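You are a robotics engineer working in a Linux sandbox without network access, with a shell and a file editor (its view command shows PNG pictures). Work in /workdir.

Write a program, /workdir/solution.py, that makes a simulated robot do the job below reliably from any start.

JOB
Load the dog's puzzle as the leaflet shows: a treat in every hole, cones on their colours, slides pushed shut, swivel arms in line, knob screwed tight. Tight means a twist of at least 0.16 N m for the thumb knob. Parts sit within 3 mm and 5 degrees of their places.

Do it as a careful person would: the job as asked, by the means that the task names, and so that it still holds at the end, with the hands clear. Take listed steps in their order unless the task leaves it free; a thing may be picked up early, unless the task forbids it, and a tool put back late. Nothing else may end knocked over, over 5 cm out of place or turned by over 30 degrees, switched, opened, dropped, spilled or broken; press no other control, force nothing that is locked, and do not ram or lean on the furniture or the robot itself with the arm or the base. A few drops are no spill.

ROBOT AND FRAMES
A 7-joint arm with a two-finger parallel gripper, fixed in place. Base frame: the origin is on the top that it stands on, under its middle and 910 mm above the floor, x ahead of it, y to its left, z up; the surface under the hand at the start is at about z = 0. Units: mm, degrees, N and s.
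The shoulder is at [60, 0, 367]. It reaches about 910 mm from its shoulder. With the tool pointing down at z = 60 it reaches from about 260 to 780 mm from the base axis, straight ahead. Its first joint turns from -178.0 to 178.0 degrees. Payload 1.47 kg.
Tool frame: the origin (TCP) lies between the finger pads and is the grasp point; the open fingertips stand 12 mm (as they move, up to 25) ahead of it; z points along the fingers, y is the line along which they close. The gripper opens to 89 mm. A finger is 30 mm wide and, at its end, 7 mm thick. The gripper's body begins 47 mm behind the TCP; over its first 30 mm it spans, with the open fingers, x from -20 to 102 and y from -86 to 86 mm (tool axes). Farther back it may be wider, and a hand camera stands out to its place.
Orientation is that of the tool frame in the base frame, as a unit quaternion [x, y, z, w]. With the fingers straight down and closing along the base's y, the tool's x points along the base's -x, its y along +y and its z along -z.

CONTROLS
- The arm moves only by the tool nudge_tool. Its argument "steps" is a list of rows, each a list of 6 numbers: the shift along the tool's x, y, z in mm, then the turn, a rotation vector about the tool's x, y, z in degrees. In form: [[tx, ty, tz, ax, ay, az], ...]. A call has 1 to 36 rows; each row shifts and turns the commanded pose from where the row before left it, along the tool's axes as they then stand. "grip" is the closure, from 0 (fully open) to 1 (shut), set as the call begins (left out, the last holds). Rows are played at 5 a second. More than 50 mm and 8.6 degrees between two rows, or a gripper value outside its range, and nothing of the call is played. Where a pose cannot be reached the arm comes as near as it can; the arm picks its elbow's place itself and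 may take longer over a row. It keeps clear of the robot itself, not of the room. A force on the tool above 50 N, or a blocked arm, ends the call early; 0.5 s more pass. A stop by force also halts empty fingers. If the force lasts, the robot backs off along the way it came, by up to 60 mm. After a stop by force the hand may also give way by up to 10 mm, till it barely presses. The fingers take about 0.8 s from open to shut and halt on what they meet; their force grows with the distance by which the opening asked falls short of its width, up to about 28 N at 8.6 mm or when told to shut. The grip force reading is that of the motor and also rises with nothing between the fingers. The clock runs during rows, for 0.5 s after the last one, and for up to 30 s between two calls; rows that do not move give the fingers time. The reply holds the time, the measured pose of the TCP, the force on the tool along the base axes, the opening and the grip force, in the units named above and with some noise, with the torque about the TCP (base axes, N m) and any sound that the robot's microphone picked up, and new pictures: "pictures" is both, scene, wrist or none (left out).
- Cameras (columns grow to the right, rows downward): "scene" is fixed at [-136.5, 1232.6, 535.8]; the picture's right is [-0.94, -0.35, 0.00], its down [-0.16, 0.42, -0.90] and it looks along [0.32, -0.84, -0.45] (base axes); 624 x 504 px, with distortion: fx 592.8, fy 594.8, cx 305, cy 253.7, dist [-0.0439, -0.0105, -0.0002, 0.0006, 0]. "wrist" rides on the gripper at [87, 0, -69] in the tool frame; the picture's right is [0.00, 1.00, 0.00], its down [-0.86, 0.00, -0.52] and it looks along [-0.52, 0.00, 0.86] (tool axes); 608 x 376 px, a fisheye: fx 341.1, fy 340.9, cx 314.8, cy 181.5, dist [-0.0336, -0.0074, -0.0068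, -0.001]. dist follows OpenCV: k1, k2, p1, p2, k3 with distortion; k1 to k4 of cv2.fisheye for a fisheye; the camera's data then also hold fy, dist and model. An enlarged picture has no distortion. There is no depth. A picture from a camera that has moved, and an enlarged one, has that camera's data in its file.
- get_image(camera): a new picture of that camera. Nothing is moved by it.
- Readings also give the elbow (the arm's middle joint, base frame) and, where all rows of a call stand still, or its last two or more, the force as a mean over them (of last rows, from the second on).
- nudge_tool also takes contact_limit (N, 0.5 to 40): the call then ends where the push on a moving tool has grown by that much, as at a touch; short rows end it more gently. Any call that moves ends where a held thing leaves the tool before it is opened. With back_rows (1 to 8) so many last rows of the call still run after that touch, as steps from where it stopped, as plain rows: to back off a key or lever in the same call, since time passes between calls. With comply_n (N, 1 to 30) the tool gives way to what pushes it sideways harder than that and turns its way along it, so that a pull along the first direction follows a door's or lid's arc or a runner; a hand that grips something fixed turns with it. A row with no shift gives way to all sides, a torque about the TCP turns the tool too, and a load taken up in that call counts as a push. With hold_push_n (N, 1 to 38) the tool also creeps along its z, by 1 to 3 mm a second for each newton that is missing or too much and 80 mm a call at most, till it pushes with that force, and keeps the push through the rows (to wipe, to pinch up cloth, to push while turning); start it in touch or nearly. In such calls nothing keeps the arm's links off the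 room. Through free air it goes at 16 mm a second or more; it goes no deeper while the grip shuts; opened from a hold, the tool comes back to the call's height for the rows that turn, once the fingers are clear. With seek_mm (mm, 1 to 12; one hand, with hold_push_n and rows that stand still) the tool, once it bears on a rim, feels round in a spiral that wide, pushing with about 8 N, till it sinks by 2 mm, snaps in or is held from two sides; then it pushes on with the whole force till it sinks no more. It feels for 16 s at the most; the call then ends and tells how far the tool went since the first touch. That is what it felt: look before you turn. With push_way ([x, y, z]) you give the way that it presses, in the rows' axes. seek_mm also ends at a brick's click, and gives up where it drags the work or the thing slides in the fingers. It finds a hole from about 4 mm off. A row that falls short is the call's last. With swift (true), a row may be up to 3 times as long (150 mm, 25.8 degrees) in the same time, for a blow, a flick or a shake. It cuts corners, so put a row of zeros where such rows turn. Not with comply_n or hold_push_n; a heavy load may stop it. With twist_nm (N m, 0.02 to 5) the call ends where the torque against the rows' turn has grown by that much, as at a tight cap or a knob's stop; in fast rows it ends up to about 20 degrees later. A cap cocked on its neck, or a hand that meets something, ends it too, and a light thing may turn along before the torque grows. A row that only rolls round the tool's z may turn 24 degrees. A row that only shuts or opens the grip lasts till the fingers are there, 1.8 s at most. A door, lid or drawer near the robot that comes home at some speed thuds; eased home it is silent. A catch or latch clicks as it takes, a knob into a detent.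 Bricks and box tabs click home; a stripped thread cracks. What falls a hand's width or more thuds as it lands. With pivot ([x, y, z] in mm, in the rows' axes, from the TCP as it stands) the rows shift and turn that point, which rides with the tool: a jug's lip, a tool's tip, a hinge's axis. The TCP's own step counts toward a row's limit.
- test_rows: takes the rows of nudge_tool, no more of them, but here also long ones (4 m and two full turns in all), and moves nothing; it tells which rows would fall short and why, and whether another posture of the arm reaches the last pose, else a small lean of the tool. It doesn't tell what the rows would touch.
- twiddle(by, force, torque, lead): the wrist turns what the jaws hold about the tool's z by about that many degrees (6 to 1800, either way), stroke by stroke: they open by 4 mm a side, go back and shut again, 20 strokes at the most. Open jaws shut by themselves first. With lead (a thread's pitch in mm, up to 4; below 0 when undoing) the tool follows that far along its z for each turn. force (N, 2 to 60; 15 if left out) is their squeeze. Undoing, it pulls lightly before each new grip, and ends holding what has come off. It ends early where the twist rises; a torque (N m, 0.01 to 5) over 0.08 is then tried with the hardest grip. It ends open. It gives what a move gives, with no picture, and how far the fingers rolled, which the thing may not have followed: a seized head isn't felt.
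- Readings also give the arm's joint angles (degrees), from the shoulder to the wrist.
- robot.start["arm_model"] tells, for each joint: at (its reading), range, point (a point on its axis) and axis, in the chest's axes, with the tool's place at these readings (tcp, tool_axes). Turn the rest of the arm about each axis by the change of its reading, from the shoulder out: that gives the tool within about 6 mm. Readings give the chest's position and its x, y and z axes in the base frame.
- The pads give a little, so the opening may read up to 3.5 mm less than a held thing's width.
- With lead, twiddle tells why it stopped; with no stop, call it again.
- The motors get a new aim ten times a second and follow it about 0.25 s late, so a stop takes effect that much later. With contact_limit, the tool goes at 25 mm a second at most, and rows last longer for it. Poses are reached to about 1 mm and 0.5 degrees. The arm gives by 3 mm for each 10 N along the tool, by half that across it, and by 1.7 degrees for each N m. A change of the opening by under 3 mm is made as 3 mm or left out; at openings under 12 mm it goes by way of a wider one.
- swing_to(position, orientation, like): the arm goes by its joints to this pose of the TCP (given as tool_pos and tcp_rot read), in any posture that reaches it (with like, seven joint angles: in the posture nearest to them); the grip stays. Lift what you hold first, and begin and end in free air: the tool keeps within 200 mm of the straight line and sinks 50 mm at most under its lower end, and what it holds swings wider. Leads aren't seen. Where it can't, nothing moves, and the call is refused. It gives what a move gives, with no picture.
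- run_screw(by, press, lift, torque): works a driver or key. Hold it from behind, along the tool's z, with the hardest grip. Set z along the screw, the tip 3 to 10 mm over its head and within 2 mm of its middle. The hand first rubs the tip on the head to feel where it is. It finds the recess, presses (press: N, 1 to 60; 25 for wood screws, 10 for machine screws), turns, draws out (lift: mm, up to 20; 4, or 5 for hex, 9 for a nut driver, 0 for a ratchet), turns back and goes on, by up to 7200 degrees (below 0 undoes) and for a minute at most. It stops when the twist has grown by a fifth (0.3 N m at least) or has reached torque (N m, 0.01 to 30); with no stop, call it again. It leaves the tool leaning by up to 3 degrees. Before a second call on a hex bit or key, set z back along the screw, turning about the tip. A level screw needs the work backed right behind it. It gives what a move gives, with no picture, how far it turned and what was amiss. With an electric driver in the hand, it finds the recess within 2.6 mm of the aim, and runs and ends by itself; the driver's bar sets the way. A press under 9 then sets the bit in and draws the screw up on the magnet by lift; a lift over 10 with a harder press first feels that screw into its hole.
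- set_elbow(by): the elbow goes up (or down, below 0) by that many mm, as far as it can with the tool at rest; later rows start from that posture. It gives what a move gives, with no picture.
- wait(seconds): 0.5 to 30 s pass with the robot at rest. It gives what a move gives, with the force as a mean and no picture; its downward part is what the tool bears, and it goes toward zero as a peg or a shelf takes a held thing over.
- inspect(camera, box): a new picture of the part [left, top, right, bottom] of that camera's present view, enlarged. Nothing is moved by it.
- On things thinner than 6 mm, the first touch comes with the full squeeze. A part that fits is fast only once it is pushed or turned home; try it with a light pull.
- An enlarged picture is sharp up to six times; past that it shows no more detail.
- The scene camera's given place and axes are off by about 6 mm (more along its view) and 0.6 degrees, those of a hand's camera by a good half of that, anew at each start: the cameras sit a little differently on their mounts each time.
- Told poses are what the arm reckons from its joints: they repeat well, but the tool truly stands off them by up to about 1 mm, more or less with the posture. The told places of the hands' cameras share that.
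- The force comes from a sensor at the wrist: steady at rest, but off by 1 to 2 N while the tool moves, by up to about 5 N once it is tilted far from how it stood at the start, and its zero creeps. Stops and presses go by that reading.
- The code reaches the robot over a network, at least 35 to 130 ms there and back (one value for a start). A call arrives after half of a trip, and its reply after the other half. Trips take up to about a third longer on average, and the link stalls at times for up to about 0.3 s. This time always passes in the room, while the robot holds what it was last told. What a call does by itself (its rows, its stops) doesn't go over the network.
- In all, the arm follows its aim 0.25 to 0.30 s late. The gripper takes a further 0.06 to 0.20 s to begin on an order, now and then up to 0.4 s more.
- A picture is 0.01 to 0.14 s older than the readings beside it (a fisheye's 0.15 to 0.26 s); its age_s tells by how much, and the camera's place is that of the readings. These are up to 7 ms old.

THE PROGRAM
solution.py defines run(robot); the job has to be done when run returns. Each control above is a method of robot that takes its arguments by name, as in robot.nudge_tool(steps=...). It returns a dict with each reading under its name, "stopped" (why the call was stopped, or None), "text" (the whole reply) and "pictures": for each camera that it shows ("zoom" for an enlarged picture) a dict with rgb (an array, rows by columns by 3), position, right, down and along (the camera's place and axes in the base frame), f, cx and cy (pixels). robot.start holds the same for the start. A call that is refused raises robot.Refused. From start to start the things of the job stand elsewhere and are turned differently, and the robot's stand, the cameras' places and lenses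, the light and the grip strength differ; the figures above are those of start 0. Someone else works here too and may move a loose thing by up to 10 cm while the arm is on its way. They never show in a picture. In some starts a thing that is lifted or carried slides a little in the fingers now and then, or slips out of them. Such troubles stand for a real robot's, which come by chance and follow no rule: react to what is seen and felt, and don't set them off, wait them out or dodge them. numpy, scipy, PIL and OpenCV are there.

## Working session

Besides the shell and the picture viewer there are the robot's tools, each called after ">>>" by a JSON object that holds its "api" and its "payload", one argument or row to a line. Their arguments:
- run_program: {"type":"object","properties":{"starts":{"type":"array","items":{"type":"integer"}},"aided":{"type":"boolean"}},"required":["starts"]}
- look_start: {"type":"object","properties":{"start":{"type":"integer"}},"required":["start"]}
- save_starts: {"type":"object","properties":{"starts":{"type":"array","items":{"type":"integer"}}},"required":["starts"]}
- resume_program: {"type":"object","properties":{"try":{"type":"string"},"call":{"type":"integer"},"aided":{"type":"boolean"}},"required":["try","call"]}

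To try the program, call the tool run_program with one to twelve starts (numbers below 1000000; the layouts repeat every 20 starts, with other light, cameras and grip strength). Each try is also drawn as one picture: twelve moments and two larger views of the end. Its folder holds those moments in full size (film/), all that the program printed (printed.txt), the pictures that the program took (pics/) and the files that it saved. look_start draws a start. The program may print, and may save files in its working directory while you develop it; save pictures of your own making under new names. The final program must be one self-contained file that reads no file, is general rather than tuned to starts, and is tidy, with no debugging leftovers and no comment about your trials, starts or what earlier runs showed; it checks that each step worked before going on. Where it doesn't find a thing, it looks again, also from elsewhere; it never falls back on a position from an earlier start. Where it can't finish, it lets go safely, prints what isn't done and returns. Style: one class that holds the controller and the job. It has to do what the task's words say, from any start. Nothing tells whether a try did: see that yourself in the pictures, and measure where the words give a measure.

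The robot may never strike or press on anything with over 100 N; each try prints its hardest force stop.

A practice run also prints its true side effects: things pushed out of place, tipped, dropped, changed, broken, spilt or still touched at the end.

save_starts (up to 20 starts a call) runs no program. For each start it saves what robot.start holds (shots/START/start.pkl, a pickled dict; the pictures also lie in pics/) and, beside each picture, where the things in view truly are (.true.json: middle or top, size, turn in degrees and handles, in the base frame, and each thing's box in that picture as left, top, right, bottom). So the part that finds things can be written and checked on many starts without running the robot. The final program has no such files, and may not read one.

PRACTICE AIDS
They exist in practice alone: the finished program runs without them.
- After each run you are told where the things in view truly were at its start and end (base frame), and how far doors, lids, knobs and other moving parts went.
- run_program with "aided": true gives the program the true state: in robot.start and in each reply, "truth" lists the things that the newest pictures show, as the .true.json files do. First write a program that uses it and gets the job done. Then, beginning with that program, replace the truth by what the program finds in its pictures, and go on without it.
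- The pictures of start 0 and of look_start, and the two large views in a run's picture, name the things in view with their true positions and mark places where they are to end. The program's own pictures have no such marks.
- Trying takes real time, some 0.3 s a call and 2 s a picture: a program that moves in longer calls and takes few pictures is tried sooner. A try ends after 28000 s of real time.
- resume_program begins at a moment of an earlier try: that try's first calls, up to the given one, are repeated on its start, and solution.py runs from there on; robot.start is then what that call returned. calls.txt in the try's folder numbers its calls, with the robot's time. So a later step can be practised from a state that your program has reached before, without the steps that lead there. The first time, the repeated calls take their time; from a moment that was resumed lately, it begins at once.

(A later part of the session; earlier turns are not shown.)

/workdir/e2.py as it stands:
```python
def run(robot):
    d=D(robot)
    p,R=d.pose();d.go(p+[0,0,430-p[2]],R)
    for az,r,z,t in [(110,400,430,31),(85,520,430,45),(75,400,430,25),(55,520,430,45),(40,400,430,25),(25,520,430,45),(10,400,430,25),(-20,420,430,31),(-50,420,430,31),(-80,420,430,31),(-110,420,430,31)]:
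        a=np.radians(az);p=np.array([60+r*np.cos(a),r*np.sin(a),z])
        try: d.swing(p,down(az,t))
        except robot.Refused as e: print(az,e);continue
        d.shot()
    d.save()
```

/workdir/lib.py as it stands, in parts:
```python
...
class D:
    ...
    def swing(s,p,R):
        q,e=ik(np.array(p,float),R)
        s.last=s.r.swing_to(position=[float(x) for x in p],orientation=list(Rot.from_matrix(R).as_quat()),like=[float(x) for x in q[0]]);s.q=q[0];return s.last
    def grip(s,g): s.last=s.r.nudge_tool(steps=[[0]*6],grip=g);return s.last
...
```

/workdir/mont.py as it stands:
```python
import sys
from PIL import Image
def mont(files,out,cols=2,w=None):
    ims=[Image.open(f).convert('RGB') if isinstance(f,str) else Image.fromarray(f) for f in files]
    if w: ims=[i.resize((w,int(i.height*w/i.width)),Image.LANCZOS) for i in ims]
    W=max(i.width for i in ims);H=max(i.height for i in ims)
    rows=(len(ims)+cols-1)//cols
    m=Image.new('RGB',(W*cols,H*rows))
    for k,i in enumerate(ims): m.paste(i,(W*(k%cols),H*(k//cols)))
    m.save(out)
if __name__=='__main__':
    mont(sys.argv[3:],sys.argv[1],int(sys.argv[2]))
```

>>> {"api": "run_program", "payload": {
  "starts": [0,1,2,3,4,5,6,7,8,9]
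}}

```text
start 0: the program ran to its end; ended at 23 s after 23 calls; force stops 0; side effects: none; picture: runs/005_start0/film.png
truly, at the start (base frame, mm): dog puzzle base middle [270.0, 185.0, 52.0], turned -90.0 degrees; dog treat middle [25.0, 266.0, 8.0], turned -26.0 degrees; dog treat middle [231.0, 643.0, 18.0], turned 162.0 degrees; dog treat middle [92.0, 607.0, 8.0], turned -56.0 degrees; dog treat middle [109.0, 662.0, 8.0], turned -176.0 degrees; dog treat middle [277.0, 397.0, 8.0], turned 164.0 degrees; dog treat middle [409.0, 329.0, 8.0], turned -109.0 degrees; dog treat middle [153.0, 694.0, 12.0], turned -79.0 degrees; dog treat middle [485.0, 536.0, 8.0], turned 9.0 degrees; dog treat middle [369.0, 602.0, 18.0], turned -19.0 degrees; dog treat middle [348.0, 410.0, 8.0], turned -136.0 degrees; red cone middle [234.0, 799.0, 25.0], turned -126.0 degrees; yellow cone middle [433.0, 404.0, 25.0], turned 125.0 degrees; green cone middle [96.0, 532.0, 25.0], turned -102.0 degrees; blue cone middle [417.0, 534.0, 35.0], turned -99.0 degrees; slide cover middle [280.0, -84.0, 24.0], turned -82.0 degrees
truly, at the end (base frame, mm): dog puzzle base middle [270.0, 185.0, 52.0], turned -90.0 degrees; dog treat middle [25.0, 266.0, 8.0], turned -26.0 degrees; dog treat middle [231.0, 643.0, 18.0], turned 162.0 degrees; dog treat middle [92.0, 607.0, 8.0], turned -56.0 degrees; dog treat middle [109.0, 662.0, 8.0], turned -176.0 degrees; dog treat middle [277.0, 397.0, 8.0], turned 164.0 degrees; dog treat middle [409.0, 329.0, 8.0], turned -109.0 degrees; dog treat middle [153.0, 694.0, 12.0], turned -79.0 degrees; dog treat middle [485.0, 536.0, 8.0], turned 9.0 degrees; dog treat middle [369.0, 602.0, 18.0], turned -19.0 degrees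; dog treat middle [348.0, 410.0, 8.0], turned -136.0 degrees; red cone middle [234.0, 799.0, 25.0], turned -126.0 degrees; yellow cone middle [433.0, 404.0, 25.0], turned 125.0 degrees; green cone middle [96.0, 532.0, 25.0], turned -102.0 degrees; blue cone middle [417.0, 534.0, 35.0], turned -99.0 degrees; slide cover middle [280.0, -84.0, 24.0], turned -82.0 degrees

start 1: the program ran to its end; ended at 21 s after 23 calls; force stops 0; side effects: none; picture: runs/005_start1/film.png
truly, at the start (base frame, mm): dog puzzle base middle [284.0, 131.0, 52.0], turned -86.0 degrees; dog treat middle [542.0, 559.0, 8.0], turned 39.0 degrees; dog treat middle [158.0, 391.0, 8.0], turned 133.0 degrees; dog treat middle [413.0, 320.0, 8.0], turned 165.0 degrees; dog treat middle [323.0, 368.0, 8.0], turned 121.0 degrees; dog treat middle [239.0, 640.0, 18.0], turned -111.0 degrees; dog treat middle [315.0, 543.0, 18.0], turned 89.0 degrees; dog treat middle [459.0, 157.0, 8.0], turned -71.0 degrees; dog treat middle [134.0, 313.0, 8.0], turned 60.0 degrees; dog treat middle [506.0, 624.0, 8.0], turned 37.0 degrees; dog treat middle [-13.0, 329.0, 8.0], turned 165.0 degrees; red cone middle [35.0, 402.0, 25.0], turned 50.0 degrees; yellow cone middle [365.0, 613.0, 35.0], turned 25.0 degrees; green cone middle [224.0, 344.0, 25.0], turned -6.0 degrees; blue cone middle [78.0, 596.0, 25.0], turned -31.0 degrees; slide cover middle [114.0, -166.0, 14.0], turned -128.0 degrees
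truly, at the end (base frame, mm): dog puzzle base middle [284.0, 131.0, 52.0], turned -86.0 degrees; dog treat middle [542.0, 559.0, 8.0], turned 39.0 degrees; dog treat middle [158.0, 391.0, 8.0], turned 133.0 degrees; dog treat middle [413.0, 320.0, 8.0], turned 165.0 degrees; dog treat middle [323.0, 368.0, 8.0], turned 121.0 degrees; dog treat middle [239.0, 640.0, 18.0], turned -111.0 degrees; dog treat middle [315.0, 543.0, 18.0], turned 89.0 degrees; dog treat middle [459.0, 157.0, 8.0], turned -71.0 degrees; dog treat middle [134.0, 313.0, 8.0], turned 60.0 degrees; dog treat middle [-13.0, 329.0, 8.0], turned 165.0 degrees; red cone middle [35.0, 402.0, 25.0], turned 50.0 degrees; yellow cone middle [365.0, 613.0, 35.0], turned 25.0 degrees; green cone middle [224.0, 344.0, 25.0], turned -6.0 degrees; blue cone middle [78.0, 596.0, 25.0], turned -31.0 degrees; slide cover middle [114.0, -166.0, 14.0], turned -128.0 degrees; slide cover middle [546.0, 24.0, 14.0], turned -9.0 degrees

start 2: the program ran to its end; ended at 22 s after 23 calls; force stops 0; side effects: none; picture: runs/005_start2/film.png
truly, at the start (base frame, mm): dog puzzle base middle [246.0, 91.0, 52.0], turned -94.0 degrees; dog treat middle [454.0, 262.0, 8.0], turned 23.0 degrees; dog treat middle [493.0, 519.0, 8.0], turned 90.0 degrees; dog treat middle [171.0, 501.0, 18.0], turned 83.0 degrees; dog treat middle [8.0, 362.0, 8.0], turned -39.0 degrees; dog treat middle [335.0, 548.0, 18.0], turned 3.0 degrees; dog treat middle [432.0, 313.0, 8.0], turned 100.0 degrees; dog treat middle [175.0, 598.0, 18.0], turned 71.0 degrees; dog treat middle [231.0, 659.0, 8.0], turned -21.0 degrees; dog treat middle [74.0, 266.0, 8.0], turned -12.0 degrees; dog treat middle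 [113.0, 394.0, 8.0], turned -133.0 degrees; red cone middle [393.0, 418.0, 35.0], turned 38.0 degrees; yellow cone middle [126.0, 305.0, 25.0], turned 88.0 degrees; green cone middle [311.0, 433.0, 35.0], turned 33.0 degrees; blue cone middle [459.0, 168.0, 25.0], turned 162.0 degrees; slide cover middle [466.0, -364.0, 14.0], turned 59.0 degrees
truly, at the end (base frame, mm): dog puzzle base middle [246.0, 91.0, 52.0], turned -94.0 degrees; dog treat middle [454.0, 262.0, 8.0], turned 23.0 degrees; dog treat middle [493.0, 519.0, 8.0], turned 90.0 degrees; dog treat middle [171.0, 501.0, 18.0], turned 83.0 degrees; dog treat middle [8.0, 362.0, 8.0], turned -39.0 degrees; dog treat middle [335.0, 548.0, 18.0], turned 3.0 degrees; dog treat middle [432.0, 313.0, 8.0], turned 100.0 degrees; dog treat middle [175.0, 598.0, 18.0], turned 71.0 degrees; dog treat middle [231.0, 659.0, 8.0], turned -21.0 degrees; dog treat middle [74.0, 266.0, 8.0], turned -12.0 degrees; dog treat middle [113.0, 394.0, 8.0], turned -133.0 degrees; red cone middle [393.0, 418.0, 35.0], turned 38.0 degrees; yellow cone middle [126.0, 305.0, 25.0], turned 88.0 degrees; green cone middle [311.0, 433.0, 35.0], turned 33.0 degrees; blue cone middle [459.0, 168.0, 25.0], turned 162.0 degrees; slide cover middle [466.0, -364.0, 14.0], turned 59.0 degrees

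start 3: the program ran to its end; ended at 22 s after 23 calls; force stops 0; side effects: none; picture: runs/005_start3/film.png
truly, at the start (base frame, mm): dog puzzle base middle [220.0, 235.0, 52.0], turned -90.0 degrees; dog treat middle [124.0, 651.0, 18.0], turned 93.0 degrees; dog treat middle [33.0, 531.0, 8.0], turned -110.0 degrees; dog treat middle [228.0, 448.0, 8.0], turned -18.0 degrees; dog treat middle [134.0, 596.0, 18.0], turned 1.0 degrees; dog treat middle [338.0, 517.0, 8.0], turned -22.0 degrees; dog treat middle [427.0, 645.0, 8.0], turned 28.0 degrees; dog treat middle [365.0, 699.0, 18.0], turned 136.0 degrees; dog treat middle [-14.0, 647.0, 8.0], turned -115.0 degrees; dog treat middle [132.0, 723.0, 18.0], turned 87.0 degrees; dog treat middle [398.0, 357.0, 8.0], turned -80.0 degrees; red cone middle [117.0, 451.0, 25.0], turned -95.0 degrees; yellow cone middle [331.0, 448.0, 25.0], turned 27.0 degrees; green cone middle [13.0, 398.0, 25.0], turned 115.0 degrees; blue cone middle [282.0, 672.0, 35.0], turned 111.0 degrees; slide cover middle [407.0, 24.0, 14.0], turned 79.0 degrees
truly, at the end (base frame, mm): dog puzzle base middle [220.0, 235.0, 52.0], turned -90.0 degrees; dog treat middle [124.0, 651.0, 18.0], turned 93.0 degrees; dog treat middle [33.0, 531.0, 8.0], turned -110.0 degrees; dog treat middle [228.0, 448.0, 8.0], turned -18.0 degrees; dog treat middle [134.0, 596.0, 18.0], turned 1.0 degrees; dog treat middle [338.0, 517.0, 8.0], turned -22.0 degrees; dog treat middle [427.0, 645.0, 8.0], turned 28.0 degrees; dog treat middle [365.0, 699.0, 18.0], turned 136.0 degrees; dog treat middle [-14.0, 647.0, 8.0], turned -115.0 degrees; dog treat middle [132.0, 723.0, 18.0], turned 87.0 degrees; dog treat middle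 [398.0, 357.0, 8.0], turned -80.0 degrees; red cone middle [117.0, 451.0, 25.0], turned -95.0 degrees; yellow cone middle [331.0, 448.0, 25.0], turned 27.0 degrees; green cone middle [13.0, 398.0, 25.0], turned 115.0 degrees; blue cone middle [282.0, 672.0, 35.0], turned 111.0 degrees; slide cover middle [407.0, 24.0, 14.0], turned 79.0 degrees

start 4: the program ran to its end; ended at 24 s after 23 calls; force stops 0; side effects: none; picture: runs/005_start4/film.png
truly, at the start (base frame, mm): dog puzzle base middle [261.0, -136.0, 52.0], turned -138.0 degrees; dog treat middle [557.0, 283.0, 18.0], turned 32.0 degrees; dog treat middle [500.0, 87.0, 18.0], turned -161.0 degrees; dog treat middle [421.0, 334.0, 8.0], turned 146.0 degrees; dog treat middle [582.0, 193.0, 18.0], turned -163.0 degrees; dog treat middle [385.0, 100.0, 8.0], turned -15.0 degrees; dog treat middle [451.0, 124.0, 18.0], turned -158.0 degrees; dog treat middle [751.0, 61.0, 8.0], turned -8.0 degrees; dog treat middle [393.0, 207.0, 8.0], turned -88.0 degrees; dog treat middle [715.0, 136.0, 18.0], turned 138.0 degrees; dog treat middle [594.0, -64.0, 8.0], turned 169.0 degrees; red cone middle [435.0, -226.0, 25.0], turned -151.0 degrees; yellow cone middle [624.0, 15.0, 35.0], turned -11.0 degrees; green cone middle [198.0, 124.0, 25.0], turned 116.0 degrees; blue cone middle [510.0, -95.0, 25.0], turned 74.0 degrees; slide cover middle [33.0, -300.0, 24.0], turned -163.0 degrees
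truly, at the end (base frame, mm): dog puzzle base middle [261.0, -136.0, 52.0], turned -138.0 degrees; dog treat middle [557.0, 283.0, 18.0], turned 32.0 degrees; dog treat middle [500.0, 87.0, 18.0], turned -161.0 degrees; dog treat middle [421.0, 334.0, 8.0], turned 146.0 degrees; dog treat middle [582.0, 193.0, 18.0], turned -163.0 degrees; dog treat middle [385.0, 100.0, 8.0], turned -15.0 degrees; dog treat middle [451.0, 124.0, 18.0], turned -158.0 degrees; dog treat middle [751.0, 61.0, 8.0], turned -8.0 degrees; dog treat middle [393.0, 207.0, 8.0], turned -88.0 degrees; dog treat middle [715.0, 136.0, 18.0], turned 138.0 degrees; dog treat middle [594.0, -64.0, 8.0], turned 169.0 degrees; red cone middle [435.0, -226.0, 25.0], turned -151.0 degrees; yellow cone middle [624.0, 15.0, 35.0], turned -11.0 degrees; green cone middle [198.0, 124.0, 25.0], turned 116.0 degrees; blue cone middle [510.0, -95.0, 25.0], turned 74.0 degrees; slide cover middle [33.0, -300.0, 24.0], turned -163.0 degrees

start 5: the program ran to its end; ended at 22 s after 23 calls; force stops 0; side effects: none; picture: runs/005_start5/film.png
truly, at the start (base frame, mm): dog puzzle base middle [270.0, 185.0, 52.0], turned -90.0 degrees; dog treat middle [93.0, 241.0, 8.0], turned -66.0 degrees; dog treat middle [262.0, 372.0, 8.0], turned 83.0 degrees; dog treat middle [94.0, 398.0, 8.0], turned -9.0 degrees; dog treat middle [514.0, 565.0, 8.0], turned 28.0 degrees; dog treat middle [49.0, 617.0, 8.0], turned -50.0 degrees; dog treat middle [541.0, 660.0, 8.0], turned -6.0 degrees; dog treat middle [445.0, 352.0, 8.0], turned 16.0 degrees; dog treat middle [307.0, 723.0, 11.0], turned -3.0 degrees; dog treat middle [349.0, 385.0, 8.0], turned -146.0 degrees; dog treat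 middle [199.0, 408.0, 8.0], turned -101.0 degrees; red cone middle [230.0, 636.0, 35.0], turned -74.0 degrees; yellow cone middle [292.0, 546.0, 35.0], turned 87.0 degrees; green cone middle [21.0, 516.0, 25.0], turned 21.0 degrees; blue cone middle [352.0, 613.0, 35.0], turned 40.0 degrees; slide cover middle [272.0, -231.0, 24.0], turned -71.0 degrees
truly, at the end (base frame, mm): dog puzzle base middle [270.0, 185.0, 52.0], turned -90.0 degrees; dog treat middle [93.0, 241.0, 8.0], turned -66.0 degrees; dog treat middle [262.0, 372.0, 8.0], turned 83.0 degrees; dog treat middle [94.0, 398.0, 8.0], turned -9.0 degrees; dog treat middle [514.0, 565.0, 8.0], turned 28.0 degrees; dog treat middle [49.0, 617.0, 8.0], turned -50.0 degrees; dog treat middle [445.0, 352.0, 8.0], turned 16.0 degrees; dog treat middle [307.0, 723.0, 11.0], turned -3.0 degrees; dog treat middle [349.0, 385.0, 8.0], turned -146.0 degrees; dog treat middle [199.0, 408.0, 8.0], turned -101.0 degrees; red cone middle [230.0, 636.0, 35.0], turned -74.0 degrees; yellow cone middle [292.0, 546.0, 35.0], turned 87.0 degrees; green cone middle [21.0, 516.0, 25.0], turned 21.0 degrees; blue cone middle [352.0, 613.0, 35.0], turned 40.0 degrees; slide cover middle [272.0, -231.0, 24.0], turned -71.0 degrees; slide cover middle [436.0, 137.0, 14.0], turned -150.0 degrees

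start 6: the program ran to its end; ended at 20 s after 23 calls; force stops 0; side effects: none; picture: runs/005_start6/film.png
truly, at the start (base frame, mm): dog puzzle base middle [313.0, 128.0, 52.0], turned -89.0 degrees; dog treat middle [42.0, 601.0, 8.0], turned 11.0 degrees; dog treat middle [73.0, 369.0, 8.0], turned -9.0 degrees; dog treat middle [141.0, 741.0, 8.0], turned -29.0 degrees; dog treat middle [77.0, 303.0, 8.0], turned 55.0 degrees; dog treat middle [302.0, 344.0, 8.0], turned -51.0 degrees; dog treat middle [474.0, 354.0, 8.0], turned -142.0 degrees; dog treat middle [263.0, 657.0, 18.0], turned 117.0 degrees; dog treat middle [236.0, 369.0, 8.0], turned -75.0 degrees; dog treat middle [196.0, 580.0, 18.0], turned -132.0 degrees; dog treat middle [454.0, 292.0, 8.0], turned 68.0 degrees; red cone middle [-2.0, 444.0, 25.0], turned -136.0 degrees; yellow cone middle [288.0, 454.0, 35.0], turned -103.0 degrees; green cone middle [508.0, 594.0, 25.0], turned 113.0 degrees; blue cone middle [426.0, 638.0, 35.0], turned 8.0 degrees; slide cover middle [476.0, -272.0, 14.0], turned 148.0 degrees
truly, at the end (base frame, mm): dog puzzle base middle [313.0, 128.0, 52.0], turned -89.0 degrees; dog treat middle [42.0, 601.0, 8.0], turned 11.0 degrees; dog treat middle [73.0, 369.0, 8.0], turned -9.0 degrees; dog treat middle [141.0, 741.0, 8.0], turned -29.0 degrees; dog treat middle [77.0, 303.0, 8.0], turned 55.0 degrees; dog treat middle [302.0, 344.0, 8.0], turned -51.0 degrees; dog treat middle [474.0, 354.0, 8.0], turned -142.0 degrees; dog treat middle [263.0, 657.0, 18.0], turned 117.0 degrees; dog treat middle [236.0, 369.0, 8.0], turned -75.0 degrees; dog treat middle [196.0, 580.0, 18.0], turned -132.0 degrees; dog treat middle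 [454.0, 292.0, 8.0], turned 68.0 degrees; red cone middle [-2.0, 444.0, 25.0], turned -136.0 degrees; yellow cone middle [288.0, 454.0, 35.0], turned -103.0 degrees; green cone middle [508.0, 594.0, 25.0], turned 113.0 degrees; blue cone middle [426.0, 638.0, 35.0], turned 8.0 degrees; slide cover middle [476.0, -272.0, 14.0], turned 148.0 degrees

start 7: the program ran to its end; ended at 22 s after 23 calls; force stops 0; side effects: none; picture: runs/005_start7/film.png
truly, at the start (base frame, mm): dog puzzle base middle [278.0, 145.0, 52.0], turned -80.0 degrees; dog treat middle [566.0, 607.0, 8.0], turned 46.0 degrees; dog treat middle [461.0, 445.0, 8.0], turned 178.0 degrees; dog treat middle [195.0, 619.0, 18.0], turned -83.0 degrees; dog treat middle [44.0, 324.0, 8.0], turned -57.0 degrees; dog treat middle [225.0, 519.0, 18.0], turned -19.0 degrees; dog treat middle [510.0, 523.0, 8.0], turned -29.0 degrees; dog treat middle [209.0, 361.0, 8.0], turned -168.0 degrees; dog treat middle [172.0, 559.0, 18.0], turned 137.0 degrees; dog treat middle [241.0, 642.0, 18.0], turned 110.0 degrees; dog treat middle [8.0, 533.0, 8.0], turned -77.0 degrees; red cone middle [285.0, 360.0, 25.0], turned -153.0 degrees; yellow cone middle [133.0, 743.0, 25.0], turned 67.0 degrees; green cone middle [442.0, 385.0, 25.0], turned -39.0 degrees; blue cone middle [358.0, 405.0, 25.0], turned 148.0 degrees; slide cover middle [246.0, -228.0, 24.0], turned -91.0 degrees
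truly, at the end (base frame, mm): dog puzzle base middle [278.0, 145.0, 52.0], turned -80.0 degrees; dog treat middle [461.0, 445.0, 8.0], turned 178.0 degrees; dog treat middle [195.0, 619.0, 18.0], turned -83.0 degrees; dog treat middle [44.0, 324.0, 8.0], turned -57.0 degrees; dog treat middle [225.0, 519.0, 18.0], turned -19.0 degrees; dog treat middle [209.0, 361.0, 8.0], turned -168.0 degrees; dog treat middle [172.0, 559.0, 18.0], turned 137.0 degrees; dog treat middle [241.0, 642.0, 18.0], turned 110.0 degrees; dog treat middle [8.0, 533.0, 8.0], turned -77.0 degrees; red cone middle [285.0, 360.0, 25.0], turned -153.0 degrees; yellow cone middle [133.0, 743.0, 25.0], turned 67.0 degrees; green cone middle [442.0, 385.0, 25.0], turned -39.0 degrees; blue cone middle [358.0, 405.0, 25.0], turned 148.0 degrees; slide cover middle [246.0, -228.0, 24.0], turned -91.0 degrees; slide cover middle [328.0, -290.0, 19.0], turned 29.0 degrees; swivel arm middle [467.0, -287.0, 18.0], turned -116.0 degrees

start 8: the program ran to its end; ended at 22 s after 23 calls; force stops 0; side effects: none; picture: runs/005_start8/film.png
truly, at the start (base frame, mm): dog puzzle base middle [236.0, -116.0, 52.0], turned -136.0 degrees; dog treat middle [537.0, 405.0, 8.0], turned -24.0 degrees; dog treat middle [463.0, 287.0, 8.0], turned 164.0 degrees; dog treat middle [499.0, 223.0, 18.0], turned 161.0 degrees; dog treat middle [373.0, 46.0, 8.0], turned 149.0 degrees; dog treat middle [440.0, -27.0, 8.0], turned -122.0 degrees; dog treat middle [152.0, 97.0, 8.0], turned 22.0 degrees; dog treat middle [296.0, 120.0, 8.0], turned 102.0 degrees; dog treat middle [656.0, 107.0, 18.0], turned 90.0 degrees; dog treat middle [644.0, 265.0, 8.0], turned -97.0 degrees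; dog treat middle [421.0, 74.0, 8.0], turned 99.0 degrees; red cone middle [730.0, 27.0, 25.0], turned 46.0 degrees; yellow cone middle [303.0, 231.0, 25.0], turned 55.0 degrees; green cone middle [500.0, -77.0, 25.0], turned 43.0 degrees; blue cone middle [694.0, 151.0, 35.0], turned -80.0 degrees; slide cover middle [-31.0, -410.0, 24.0], turned -175.0 degrees
truly, at the end (base frame, mm): dog puzzle base middle [236.0, -116.0, 52.0], turned -136.0 degrees; dog treat middle [537.0, 405.0, 8.0], turned -24.0 degrees; dog treat middle [463.0, 287.0, 8.0], turned 164.0 degrees; dog treat middle [499.0, 223.0, 18.0], turned 161.0 degrees; dog treat middle [373.0, 46.0, 8.0], turned 149.0 degrees; dog treat middle [440.0, -27.0, 8.0], turned -122.0 degrees; dog treat middle [152.0, 97.0, 8.0], turned 22.0 degrees; dog treat middle [296.0, 120.0, 8.0], turned 102.0 degrees; dog treat middle [656.0, 107.0, 18.0], turned 90.0 degrees; dog treat middle [644.0, 265.0, 8.0], turned -97.0 degrees; dog treat middle [421.0, 74.0, 8.0], turned 99.0 degrees; red cone middle [730.0, 27.0, 25.0], turned 46.0 degrees; yellow cone middle [303.0, 231.0, 25.0], turned 55.0 degrees; green cone middle [500.0, -77.0, 25.0], turned 43.0 degrees; blue cone middle [694.0, 151.0, 35.0], turned -80.0 degrees; slide cover middle [-31.0, -410.0, 24.0], turned -175.0 degrees

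start 9: the program ran to its end; ended at 23 s after 23 calls; force stops 0; side effects: none; picture: runs/005_start9/film.png
truly, at the start (base frame, mm): dog puzzle base middle [266.0, 98.0, 52.0], turned -87.0 degrees; dog treat middle [172.0, 465.0, 18.0], turned -87.0 degrees; dog treat middle [127.0, 705.0, 8.0], turned 47.0 degrees; dog treat middle [137.0, 304.0, 8.0], turned 130.0 degrees; dog treat middle [107.0, 355.0, 8.0], turned 8.0 degrees; dog treat middle [278.0, 293.0, 8.0], turned -139.0 degrees; dog treat middle [416.0, 88.0, 8.0], turned -76.0 degrees; dog treat middle [208.0, 578.0, 18.0], turned -117.0 degrees; dog treat middle [161.0, 534.0, 18.0], turned -166.0 degrees; dog treat middle [53.0, 648.0, 8.0], turned 28.0 degrees; red cone middle [16.0, 231.0, 25.0], turned -124.0 degrees; yellow cone middle [7.0, 456.0, 25.0], turned -162.0 degrees; green cone middle [38.0, 338.0, 25.0], turned -37.0 degrees; blue cone middle [448.0, 443.0, 21.0], turned 33.0 degrees; slide cover middle [206.0, -350.0, 14.0], turned -29.0 degrees; slide cover middle [210.0, -120.0, 24.0], turned -123.0 degrees
truly, at the end (base frame, mm): dog puzzle base middle [266.0, 98.0, 52.0], turned -87.0 degrees; dog treat middle [172.0, 465.0, 18.0], turned -87.0 degrees; dog treat middle [127.0, 705.0, 8.0], turned 47.0 degrees; dog treat middle [137.0, 304.0, 8.0], turned 130.0 degrees; dog treat middle [107.0, 355.0, 8.0], turned 8.0 degrees; dog treat middle [278.0, 293.0, 8.0], turned -139.0 degrees; dog treat middle [416.0, 88.0, 8.0], turned -76.0 degrees; dog treat middle [208.0, 578.0, 18.0], turned -117.0 degrees; dog treat middle [161.0, 534.0, 18.0], turned -166.0 degrees; dog treat middle [53.0, 648.0, 8.0], turned 28.0 degrees; red cone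 middle [16.0, 231.0, 25.0], turned -124.0 degrees; yellow cone middle [7.0, 456.0, 25.0], turned -162.0 degrees; green cone middle [38.0, 338.0, 25.0], turned -37.0 degrees; blue cone middle [448.0, 443.0, 21.0], turned 33.0 degrees; slide cover middle [206.0, -350.0, 14.0], turned -29.0 degrees; slide cover middle [210.0, -120.0, 24.0], turned -123.0 degrees
```

>>> {"api": "run_program", "payload": {
  "starts": [10,11,12,13,14,15,16,17,18,19]
}}

```text
start 10: the program ran to its end; ended at 20 s after 23 calls; force stops 0; side effects: none; picture: runs/006_start10/film.png
truly, at the start (base frame, mm): dog puzzle base middle [254.0, 220.0, 52.0], turned -91.0 degrees; dog treat middle [405.0, 618.0, 18.0], turned -27.0 degrees; dog treat middle [306.0, 428.0, 8.0], turned -172.0 degrees; dog treat middle [51.0, 577.0, 8.0], turned -36.0 degrees; dog treat middle [183.0, 782.0, 8.0], turned 159.0 degrees; dog treat middle [353.0, 461.0, 8.0], turned -151.0 degrees; dog treat middle [440.0, 251.0, 8.0], turned -100.0 degrees; dog treat middle [463.0, 469.0, 8.0], turned -168.0 degrees; dog treat middle [180.0, 698.0, 18.0], turned -54.0 degrees; dog treat middle [67.0, 356.0, 8.0], turned 157.0 degrees; dog treat middle [116.0, 628.0, 8.0], turned 179.0 degrees; red cone middle [427.0, 387.0, 25.0], turned 176.0 degrees; yellow cone middle [342.0, 562.0, 35.0], turned -4.0 degrees; green cone middle [275.0, 589.0, 35.0], turned -139.0 degrees; blue cone middle [463.0, 635.0, 30.0], turned -95.0 degrees; slide cover middle [296.0, -151.0, 24.0], turned 143.0 degrees
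truly, at the end (base frame, mm): dog puzzle base middle [254.0, 220.0, 52.0], turned -91.0 degrees; dog treat middle [405.0, 618.0, 18.0], turned -27.0 degrees; dog treat middle [306.0, 428.0, 8.0], turned -172.0 degrees; dog treat middle [51.0, 577.0, 8.0], turned -36.0 degrees; dog treat middle [183.0, 782.0, 8.0], turned 159.0 degrees; dog treat middle [353.0, 461.0, 8.0], turned -151.0 degrees; dog treat middle [440.0, 251.0, 8.0], turned -100.0 degrees; dog treat middle [463.0, 469.0, 8.0], turned -168.0 degrees; dog treat middle [180.0, 698.0, 18.0], turned -54.0 degrees; dog treat middle [67.0, 356.0, 8.0], turned 157.0 degrees; dog treat middle [116.0, 628.0, 8.0], turned 179.0 degrees; red cone middle [427.0, 387.0, 25.0], turned 176.0 degrees; yellow cone middle [342.0, 562.0, 35.0], turned -4.0 degrees; green cone middle [275.0, 589.0, 35.0], turned -139.0 degrees; blue cone middle [463.0, 635.0, 30.0], turned -95.0 degrees; slide cover middle [296.0, -151.0, 24.0], turned 143.0 degrees

start 11: the program ran to its end; ended at 23 s after 23 calls; force stops 0; side effects: none; picture: runs/006_start11/film.png
truly, at the start (base frame, mm): dog puzzle base middle [260.0, 79.0, 52.0], turned -92.0 degrees; dog treat middle [266.0, 654.0, 8.0], turned 43.0 degrees; dog treat middle [261.0, 470.0, 18.0], turned -100.0 degrees; dog treat middle [408.0, 592.0, 18.0], turned -51.0 degrees; dog treat middle [228.0, 275.0, 8.0], turned 44.0 degrees; dog treat middle [243.0, 385.0, 12.0], turned -108.0 degrees; dog treat middle [456.0, 352.0, 8.0], turned -162.0 degrees; dog treat middle [410.0, 214.0, 8.0], turned 119.0 degrees; dog treat middle [320.0, 347.0, 8.0], turned 168.0 degrees; dog treat middle [491.0, 406.0, 8.0], turned -94.0 degrees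; dog treat middle [114.0, 643.0, 8.0], turned 37.0 degrees; red cone middle [244.0, 715.0, 25.0], turned 155.0 degrees; yellow cone middle [77.0, 359.0, 25.0], turned -69.0 degrees; green cone middle [607.0, 449.0, 25.0], turned -99.0 degrees; blue cone middle [152.0, 330.0, 25.0], turned 168.0 degrees; slide cover middle [234.0, -347.0, 24.0], turned -173.0 degrees
truly, at the end (base frame, mm): dog puzzle base middle [260.0, 79.0, 52.0], turned -92.0 degrees; dog treat middle [266.0, 654.0, 8.0], turned 43.0 degrees; dog treat middle [261.0, 470.0, 18.0], turned -100.0 degrees; dog treat middle [408.0, 592.0, 18.0], turned -51.0 degrees; dog treat middle [228.0, 275.0, 8.0], turned 44.0 degrees; dog treat middle [243.0, 385.0, 12.0], turned -108.0 degrees; dog treat middle [456.0, 352.0, 8.0], turned -162.0 degrees; dog treat middle [410.0, 214.0, 8.0], turned 119.0 degrees; dog treat middle [320.0, 347.0, 8.0], turned 168.0 degrees; dog treat middle [491.0, 406.0, 8.0], turned -94.0 degrees; dog treat middle [114.0, 643.0, 8.0], turned 37.0 degrees; red cone middle [244.0, 715.0, 25.0], turned 155.0 degrees; yellow cone middle [77.0, 359.0, 25.0], turned -69.0 degrees; green cone middle [607.0, 449.0, 25.0], turned -99.0 degrees; blue cone middle [152.0, 330.0, 25.0], turned 168.0 degrees; slide cover middle [397.0, -343.0, 19.0], turned 16.0 degrees

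start 12: the program ran to its end; ended at 22 s after 23 calls; force stops 0; side effects: none; picture: runs/006_start12/film.png
truly, at the start (base frame, mm): dog puzzle base middle [312.0, -42.0, 52.0], turned -140.0 degrees; dog treat middle [266.0, 225.0, 8.0], turned -120.0 degrees; dog treat middle [807.0, 96.0, 8.0], turned -108.0 degrees; dog treat middle [565.0, 397.0, 8.0], turned -63.0 degrees; dog treat middle [616.0, 377.0, 18.0], turned 10.0 degrees; dog treat middle [515.0, -58.0, 8.0], turned 36.0 degrees; dog treat middle [522.0, 263.0, 18.0], turned -42.0 degrees; dog treat middle [441.0, 182.0, 8.0], turned -96.0 degrees; dog treat middle [518.0, 55.0, 8.0], turned -147.0 degrees; dog treat middle [572.0, -16.0, 8.0], turned -122.0 degrees; dog treat middle [547.0, 93.0, 8.0], turned 148.0 degrees; red cone middle [677.0, 190.0, 35.0], turned 2.0 degrees; yellow cone middle [492.0, 365.0, 25.0], turned -12.0 degrees; green cone middle [699.0, 343.0, 30.0], turned -58.0 degrees; blue cone middle [620.0, -72.0, 25.0], turned 29.0 degrees; slide cover middle [222.0, -470.0, 14.0], turned -141.0 degrees
truly, at the end (base frame, mm): dog puzzle base middle [312.0, -42.0, 52.0], turned -140.0 degrees; dog treat middle [266.0, 225.0, 8.0], turned -120.0 degrees; dog treat middle [565.0, 397.0, 8.0], turned -63.0 degrees; dog treat middle [616.0, 377.0, 18.0], turned 10.0 degrees; dog treat middle [515.0, -58.0, 8.0], turned 36.0 degrees; dog treat middle [522.0, 263.0, 18.0], turned -42.0 degrees; dog treat middle [441.0, 182.0, 8.0], turned -96.0 degrees; dog treat middle [518.0, 55.0, 8.0], turned -147.0 degrees; dog treat middle [572.0, -16.0, 8.0], turned -122.0 degrees; dog treat middle [547.0, 93.0, 8.0], turned 148.0 degrees; red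 cone middle [677.0, 190.0, 35.0], turned 2.0 degrees; yellow cone middle [492.0, 365.0, 25.0], turned -12.0 degrees; green cone middle [699.0, 343.0, 30.0], turned -58.0 degrees; blue cone middle [620.0, -72.0, 25.0], turned 29.0 degrees; slide cover middle [-42.0, -322.0, 14.0], turned 158.0 degrees; slide cover middle [222.0, -470.0, 14.0], turned -141.0 degrees

start 13: the program ran to its end; ended at 23 s after 23 calls; force stops 0; side effects: none; picture: runs/006_start13/film.png
truly, at the start (base frame, mm): dog puzzle base middle [275.0, 102.0, 52.0], turned -87.0 degrees; dog treat middle [32.0, 267.0, 8.0], turned -144.0 degrees; dog treat middle [389.0, 310.0, 8.0], turned 40.0 degrees; dog treat middle [465.0, 254.0, 8.0], turned -175.0 degrees; dog treat middle [368.0, 359.0, 8.0], turned 58.0 degrees; dog treat middle [465.0, 311.0, 8.0], turned -78.0 degrees; dog treat middle [77.0, 625.0, 8.0], turned -86.0 degrees; dog treat middle [288.0, 342.0, 8.0], turned -35.0 degrees; dog treat middle [313.0, 289.0, 8.0], turned -78.0 degrees; dog treat middle [194.0, 354.0, 8.0], turned 40.0 degrees; dog treat middle [113.0, 396.0, 8.0], turned -45.0 degrees; red cone middle [442.0, 144.0, 25.0], turned -176.0 degrees; yellow cone middle [413.0, 479.0, 35.0], turned 26.0 degrees; green cone middle [559.0, 524.0, 25.0], turned 142.0 degrees; blue cone middle [243.0, 466.0, 35.0], turned 105.0 degrees; slide cover middle [485.0, -224.0, 14.0], turned 8.0 degrees
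truly, at the end (base frame, mm): dog puzzle base middle [275.0, 102.0, 52.0], turned -87.0 degrees; dog treat middle [32.0, 267.0, 8.0], turned -144.0 degrees; dog treat middle [389.0, 310.0, 8.0], turned 40.0 degrees; dog treat middle [465.0, 254.0, 8.0], turned -175.0 degrees; dog treat middle [368.0, 359.0, 8.0], turned 58.0 degrees; dog treat middle [465.0, 311.0, 8.0], turned -78.0 degrees; dog treat middle [77.0, 625.0, 8.0], turned -86.0 degrees; dog treat middle [288.0, 342.0, 8.0], turned -35.0 degrees; dog treat middle [313.0, 289.0, 8.0], turned -78.0 degrees; dog treat middle [194.0, 354.0, 8.0], turned 40.0 degrees; dog treat middle [113.0, 396.0, 8.0], turned -45.0 degrees; red cone middle [442.0, 144.0, 25.0], turned -176.0 degrees; yellow cone middle [413.0, 479.0, 35.0], turned 26.0 degrees; blue cone middle [243.0, 466.0, 35.0], turned 105.0 degrees; slide cover middle [485.0, -224.0, 14.0], turned 8.0 degrees; slide cover middle [472.0, -324.0, 14.0], turned -6.0 degrees

start 14: the program ran to its end; ended at 23 s after 23 calls; force stops 0; side effects: none; picture: runs/006_start14/film.png
truly, at the start (base frame, mm): dog puzzle base middle [292.0, 180.0, 52.0], turned -88.0 degrees; dog treat middle [276.0, 609.0, 18.0], turned 129.0 degrees; dog treat middle [280.0, 502.0, 18.0], turned 177.0 degrees; dog treat middle [425.0, 377.0, 8.0], turned -104.0 degrees; dog treat middle [86.0, 564.0, 8.0], turned 150.0 degrees; dog treat middle [387.0, 709.0, 18.0], turned 49.0 degrees; dog treat middle [317.0, 658.0, 18.0], turned 115.0 degrees; dog treat middle [175.0, 384.0, 8.0], turned -139.0 degrees; dog treat middle [511.0, 605.0, 8.0], turned -29.0 degrees; dog treat middle [458.0, 464.0, 8.0], turned -48.0 degrees; dog treat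 middle [228.0, 665.0, 18.0], turned 76.0 degrees; red cone middle [347.0, 404.0, 25.0], turned 11.0 degrees; yellow cone middle [269.0, 421.0, 25.0], turned 115.0 degrees; green cone middle [-28.0, 390.0, 25.0], turned 136.0 degrees; blue cone middle [458.0, 303.0, 25.0], turned -96.0 degrees; slide cover middle [200.0, -214.0, 24.0], turned -79.0 degrees
truly, at the end (base frame, mm): dog puzzle base middle [292.0, 180.0, 52.0], turned -88.0 degrees; dog treat middle [276.0, 609.0, 18.0], turned 129.0 degrees; dog treat middle [280.0, 502.0, 18.0], turned 177.0 degrees; dog treat middle [425.0, 377.0, 8.0], turned -104.0 degrees; dog treat middle [86.0, 564.0, 8.0], turned 150.0 degrees; dog treat middle [387.0, 709.0, 18.0], turned 49.0 degrees; dog treat middle [317.0, 658.0, 18.0], turned 115.0 degrees; dog treat middle [175.0, 384.0, 8.0], turned -139.0 degrees; dog treat middle [511.0, 605.0, 8.0], turned -29.0 degrees; dog treat middle [458.0, 464.0, 8.0], turned -48.0 degrees; dog treat middle [228.0, 665.0, 18.0], turned 76.0 degrees; red cone middle [347.0, 404.0, 25.0], turned 11.0 degrees; yellow cone middle [269.0, 421.0, 25.0], turned 115.0 degrees; green cone middle [-28.0, 390.0, 25.0], turned 136.0 degrees; blue cone middle [458.0, 303.0, 25.0], turned -96.0 degrees; slide cover middle [200.0, -214.0, 24.0], turned -79.0 degrees

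start 15: the program ran to its end; ended at 24 s after 23 calls; force stops 0; side effects: none; picture: runs/006_start15/film.png
truly, at the start (base frame, mm): dog puzzle base middle [264.0, -8.0, 52.0], turned -90.0 degrees; dog treat middle [274.0, 418.0, 18.0], turned -107.0 degrees; dog treat middle [228.0, 562.0, 8.0], turned -89.0 degrees; dog treat middle [332.0, 230.0, 8.0], turned 71.0 degrees; dog treat middle [79.0, 348.0, 8.0], turned 13.0 degrees; dog treat middle [62.0, 449.0, 8.0], turned 150.0 degrees; dog treat middle [330.0, 335.0, 18.0], turned -133.0 degrees; dog treat middle [204.0, 195.0, 8.0], turned -163.0 degrees; dog treat middle [363.0, 182.0, 8.0], turned 161.0 degrees; dog treat middle [448.0, 294.0, 12.0], turned -150.0 degrees; dog treat middle [82.0, 283.0, 8.0], turned -169.0 degrees; red cone middle [78.0, 558.0, 25.0], turned -139.0 degrees; yellow cone middle [445.0, 184.0, 25.0], turned -82.0 degrees; green cone middle [167.0, 461.0, 35.0], turned 68.0 degrees; blue cone middle [457.0, 422.0, 30.0], turned 108.0 degrees; slide cover middle [267.0, -447.0, 19.0], turned -58.0 degrees
truly, at the end (base frame, mm): dog puzzle base middle [264.0, -8.0, 52.0], turned -90.0 degrees; dog treat middle [274.0, 418.0, 18.0], turned -107.0 degrees; dog treat middle [228.0, 562.0, 8.0], turned -89.0 degrees; dog treat middle [332.0, 230.0, 8.0], turned 71.0 degrees; dog treat middle [79.0, 348.0, 8.0], turned 13.0 degrees; dog treat middle [62.0, 449.0, 8.0], turned 150.0 degrees; dog treat middle [330.0, 335.0, 18.0], turned -133.0 degrees; dog treat middle [204.0, 195.0, 8.0], turned -163.0 degrees; dog treat middle [363.0, 182.0, 8.0], turned 161.0 degrees; dog treat middle [448.0, 294.0, 12.0], turned -150.0 degrees; dog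 treat middle [82.0, 283.0, 8.0], turned -169.0 degrees; red cone middle [78.0, 558.0, 25.0], turned -139.0 degrees; yellow cone middle [445.0, 184.0, 25.0], turned -82.0 degrees; green cone middle [167.0, 461.0, 35.0], turned 68.0 degrees; blue cone middle [457.0, 422.0, 30.0], turned 108.0 degrees; slide cover middle [267.0, -447.0, 19.0], turned -58.0 degrees

start 16: the program ran to its end; ended at 21 s after 23 calls; force stops 0; side effects: none; picture: runs/006_start16/film.png
truly, at the start (base frame, mm): dog puzzle base middle [256.0, 133.0, 52.0], turned -93.0 degrees; dog treat middle [402.0, 579.0, 18.0], turned -131.0 degrees; dog treat middle [323.0, 618.0, 18.0], turned -162.0 degrees; dog treat middle [535.0, 608.0, 8.0], turned -129.0 degrees; dog treat middle [272.0, 594.0, 18.0], turned -59.0 degrees; dog treat middle [538.0, 492.0, 8.0], turned 84.0 degrees; dog treat middle [84.0, 416.0, 8.0], turned 46.0 degrees; dog treat middle [65.0, 478.0, 8.0], turned 100.0 degrees; dog treat middle [282.0, 340.0, 8.0], turned -141.0 degrees; dog treat middle [475.0, 285.0, 8.0], turned 124.0 degrees; dog treat middle [231.0, 464.0, 18.0], turned -72.0 degrees; red cone middle [172.0, 621.0, 35.0], turned -55.0 degrees; yellow cone middle [415.0, 298.0, 25.0], turned -57.0 degrees; green cone middle [72.0, 303.0, 25.0], turned 16.0 degrees; blue cone middle [164.0, 356.0, 25.0], turned 31.0 degrees; slide cover middle [280.0, -182.0, 24.0], turned -134.0 degrees
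truly, at the end (base frame, mm): dog puzzle base middle [256.0, 133.0, 52.0], turned -93.0 degrees; dog treat middle [402.0, 579.0, 18.0], turned -131.0 degrees; dog treat middle [323.0, 618.0, 18.0], turned -162.0 degrees; dog treat middle [272.0, 594.0, 18.0], turned -59.0 degrees; dog treat middle [538.0, 492.0, 8.0], turned 84.0 degrees; dog treat middle [84.0, 416.0, 8.0], turned 46.0 degrees; dog treat middle [65.0, 478.0, 8.0], turned 100.0 degrees; dog treat middle [282.0, 340.0, 8.0], turned -141.0 degrees; dog treat middle [475.0, 285.0, 8.0], turned 124.0 degrees; dog treat middle [231.0, 464.0, 18.0], turned -72.0 degrees; red cone middle [172.0, 621.0, 35.0], turned -55.0 degrees; yellow cone middle [415.0, 298.0, 25.0], turned -57.0 degrees; green cone middle [72.0, 303.0, 25.0], turned 16.0 degrees; blue cone middle [164.0, 356.0, 25.0], turned 31.0 degrees; slide cover middle [280.0, -182.0, 24.0], turned -134.0 degrees; slide cover middle [223.0, -307.0, 14.0], turned -174.0 degrees

start 17: the program ran to its end; ended at 22 s after 23 calls; force stops 0; side effects: none; picture: runs/006_start17/film.png
truly, at the start (base frame, mm): dog puzzle base middle [261.0, 110.0, 52.0], turned -77.0 degrees; dog treat middle [261.0, 319.0, 8.0], turned -37.0 degrees; dog treat middle [189.0, 590.0, 18.0], turned -92.0 degrees; dog treat middle [208.0, 334.0, 8.0], turned 94.0 degrees; dog treat middle [239.0, 721.0, 8.0], turned 158.0 degrees; dog treat middle [-12.0, 459.0, 8.0], turned 45.0 degrees; dog treat middle [361.0, 314.0, 8.0], turned -164.0 degrees; dog treat middle [152.0, 393.0, 11.0], turned 84.0 degrees; dog treat middle [31.0, 293.0, 8.0], turned 4.0 degrees; dog treat middle [171.0, 688.0, 8.0], turned 1.0 degrees; red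 cone middle [442.0, 437.0, 35.0], turned -169.0 degrees; yellow cone middle [317.0, 411.0, 35.0], turned -108.0 degrees; green cone middle [451.0, 154.0, 25.0], turned 131.0 degrees; blue cone middle [404.0, 591.0, 35.0], turned 60.0 degrees; slide cover middle [231.0, -366.0, 14.0], turned -123.0 degrees; slide cover middle [475.0, -324.0, 14.0], turned 72.0 degrees
truly, at the end (base frame, mm): dog puzzle base middle [261.0, 110.0, 52.0], turned -77.0 degrees; dog treat middle [261.0, 319.0, 8.0], turned -37.0 degrees; dog treat middle [189.0, 590.0, 18.0], turned -92.0 degrees; dog treat middle [208.0, 334.0, 8.0], turned 94.0 degrees; dog treat middle [239.0, 721.0, 8.0], turned 158.0 degrees; dog treat middle [-12.0, 459.0, 8.0], turned 45.0 degrees; dog treat middle [361.0, 314.0, 8.0], turned -164.0 degrees; dog treat middle [152.0, 393.0, 11.0], turned 84.0 degrees; dog treat middle [31.0, 293.0, 8.0], turned 4.0 degrees; dog treat middle [171.0, 688.0, 8.0], turned 1.0 degrees; red cone middle [442.0, 437.0, 35.0], turned -169.0 degrees; yellow cone middle [317.0, 411.0, 35.0], turned -108.0 degrees; green cone middle [451.0, 154.0, 25.0], turned 131.0 degrees; blue cone middle [404.0, 591.0, 35.0], turned 60.0 degrees; slide cover middle [231.0, -366.0, 14.0], turned -123.0 degrees; slide cover middle [475.0, -324.0, 14.0], turned 72.0 degrees

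start 18: the program ran to its end; ended at 22 s after 23 calls; force stops 0; side effects: none; picture: runs/006_start18/film.png
truly, at the start (base frame, mm): dog puzzle base middle [245.0, 19.0, 52.0], turned -92.0 degrees; dog treat middle [218.0, 220.0, 8.0], turned -159.0 degrees; dog treat middle [58.0, 460.0, 8.0], turned -126.0 degrees; dog treat middle [487.0, 17.0, 8.0], turned -77.0 degrees; dog treat middle [107.0, 248.0, 8.0], turned 38.0 degrees; dog treat middle [491.0, 265.0, 8.0], turned -76.0 degrees; dog treat middle [300.0, 318.0, 18.0], turned 178.0 degrees; dog treat middle [286.0, 415.0, 18.0], turned 144.0 degrees; dog treat middle [386.0, 346.0, 18.0], turned 146.0 degrees; dog treat middle [32.0, 228.0, 8.0], turned 157.0 degrees; dog treat middle [70.0, 370.0, 8.0], turned 151.0 degrees; red cone middle [120.0, 349.0, 21.0], turned -74.0 degrees; yellow cone middle [129.0, 564.0, 25.0], turned 101.0 degrees; green cone middle [387.0, 467.0, 35.0], turned 51.0 degrees; blue cone middle [306.0, 240.0, 25.0], turned -130.0 degrees; slide cover middle [357.0, -451.0, 14.0], turned -76.0 degrees
truly, at the end (base frame, mm): dog puzzle base middle [245.0, 19.0, 52.0], turned -92.0 degrees; dog treat middle [218.0, 220.0, 8.0], turned -159.0 degrees; dog treat middle [58.0, 460.0, 8.0], turned -126.0 degrees; dog treat middle [487.0, 17.0, 8.0], turned -77.0 degrees; dog treat middle [107.0, 248.0, 8.0], turned 38.0 degrees; dog treat middle [491.0, 265.0, 8.0], turned -76.0 degrees; dog treat middle [300.0, 318.0, 18.0], turned 178.0 degrees; dog treat middle [286.0, 415.0, 18.0], turned 144.0 degrees; dog treat middle [386.0, 346.0, 18.0], turned 146.0 degrees; dog treat middle [32.0, 228.0, 8.0], turned 157.0 degrees; dog treat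 middle [70.0, 370.0, 8.0], turned 151.0 degrees; red cone middle [120.0, 349.0, 21.0], turned -74.0 degrees; yellow cone middle [129.0, 564.0, 25.0], turned 101.0 degrees; green cone middle [387.0, 467.0, 35.0], turned 51.0 degrees; blue cone middle [306.0, 240.0, 25.0], turned -130.0 degrees; slide cover middle [357.0, -451.0, 14.0], turned -76.0 degrees

start 19: the program ran to its end; ended at 21 s after 23 calls; force stops 0; side effects: none; picture: runs/006_start19/film.png
truly, at the start (base frame, mm): dog puzzle base middle [252.0, 91.0, 52.0], turned -85.0 degrees; dog treat middle [-10.0, 488.0, 8.0], turned 168.0 degrees; dog treat middle [335.0, 589.0, 18.0], turned 98.0 degrees; dog treat middle [392.0, 355.0, 8.0], turned 133.0 degrees; dog treat middle [24.0, 293.0, 8.0], turned 150.0 degrees; dog treat middle [298.0, 409.0, 18.0], turned -60.0 degrees; dog treat middle [376.0, 574.0, 18.0], turned -85.0 degrees; dog treat middle [410.0, 296.0, 8.0], turned -59.0 degrees; dog treat middle [444.0, 380.0, 12.0], turned 26.0 degrees; dog treat middle [440.0, 209.0, 8.0], turned -166.0 degrees; dog treat middle [40.0, 525.0, 8.0], turned 116.0 degrees; red cone middle [164.0, 331.0, 25.0], turned 33.0 degrees; yellow cone middle [493.0, 483.0, 25.0], turned 106.0 degrees; green cone middle [199.0, 433.0, 35.0], turned -13.0 degrees; blue cone middle [265.0, 596.0, 35.0], turned 101.0 degrees; slide cover middle [481.0, -316.0, 14.0], turned -160.0 degrees
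truly, at the end (base frame, mm): dog puzzle base middle [252.0, 91.0, 52.0], turned -85.0 degrees; dog treat middle [-10.0, 488.0, 8.0], turned 168.0 degrees; dog treat middle [335.0, 589.0, 18.0], turned 98.0 degrees; dog treat middle [392.0, 355.0, 8.0], turned 133.0 degrees; dog treat middle [24.0, 293.0, 8.0], turned 150.0 degrees; dog treat middle [298.0, 409.0, 18.0], turned -60.0 degrees; dog treat middle [376.0, 574.0, 18.0], turned -85.0 degrees; dog treat middle [410.0, 296.0, 8.0], turned -59.0 degrees; dog treat middle [444.0, 380.0, 12.0], turned 26.0 degrees; dog treat middle [440.0, 209.0, 8.0], turned -166.0 degrees; dog treat middle [40.0, 525.0, 8.0], turned 116.0 degrees; red cone middle [164.0, 331.0, 25.0], turned 33.0 degrees; yellow cone middle [493.0, 483.0, 25.0], turned 106.0 degrees; green cone middle [199.0, 433.0, 35.0], turned -13.0 degrees; blue cone middle [265.0, 596.0, 35.0], turned 101.0 degrees; slide cover middle [481.0, -316.0, 14.0], turned -160.0 degrees
```

```bash
cd /workdir; cat > vis.py <<'E'
import numpy as np, cv2, pickle, glob, json
from mont import mont
def project(p,X):
    c=(X-p['position'])@np.c_[p['right'],p['down'],p['along']]
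    if p.get('model')=='fisheye':
        r=np.hypot(c[...,0],c[...,1])+1e-9;th=np.arctan2(r,c[...,2]);k=p['dist'];t2=np.minimum(th,1.15)**2
        s=th*(1+t2*(k[0]+t2*(k[1]+t2*(k[2]+t2*k[3]))))/r
        return np.stack([p['cx']+p['f']*s*c[...,0],p['cy']+p['fy']*s*c[...,1]],-1)
    return np.stack([p['cx']+p['f']*c[...,0]/c[...,2],p['cy']+p['f']*c[...,1]/c[...,2]],-1)
def fmask():
    m=np.ones((376,608),np.uint8)
    cv2.fillPoly(m,[np.array([[60,376],[115,322],[145,310],[180,235],[208,235],[222,295],[212,345],[185,376]]),np.array([[590,376],[535,322],[505,310],[472,235],[442,235],[428,295],[438,345],[465,376]])],0)
    return m
def survey(i): return pickle.load(open(glob.glob(f'/workdir/runs/00[56]_start{i}/shots.pkl')[0],'rb'))
def ortho(S,x0=-250,x1=850,y0=-650,y1=900,res=1.6,z=10):
    xs=np.arange(x1,x0,-res);ys=np.arange(y1,y0,-res)
    X=np.stack([*np.meshgrid(xs,ys,indexing='ij'),np.full((len(xs),len(ys)),z)],-1)
    out=np.zeros(X.shape,np.uint8);best=np.full(X.shape[:2],1e9)
    for p in S:
        uv=project(p,X).astype(np.float32)
        ok=cv2.remap(fmask(),uv,None,cv2.INTER_NEAREST)>0
        d=np.hypot(X[...,0]-p['position'][0],X[...,1]-p['position'][1]);d[~ok]=1e10
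        im=cv2.remap(p['rgb'],uv,None,cv2.INTER_LINEAR);m=d<best;out[m]=im[m];best[m]=d[m]
    return out
if __name__=='__main__':
    for g in range(5):
        ims=[]
        for i in range(4*g,4*g+4):
            o=(255*(ortho(survey(i))/255.)**.7).astype(np.uint8);cv2.putText(o,str(i),(10,40),0,1.2,(255,255,0),2);ims.append(o)
        mont(ims,f'pics/o{g}.png',2)
E
python3 vis.py
```

```text
(no output)
```

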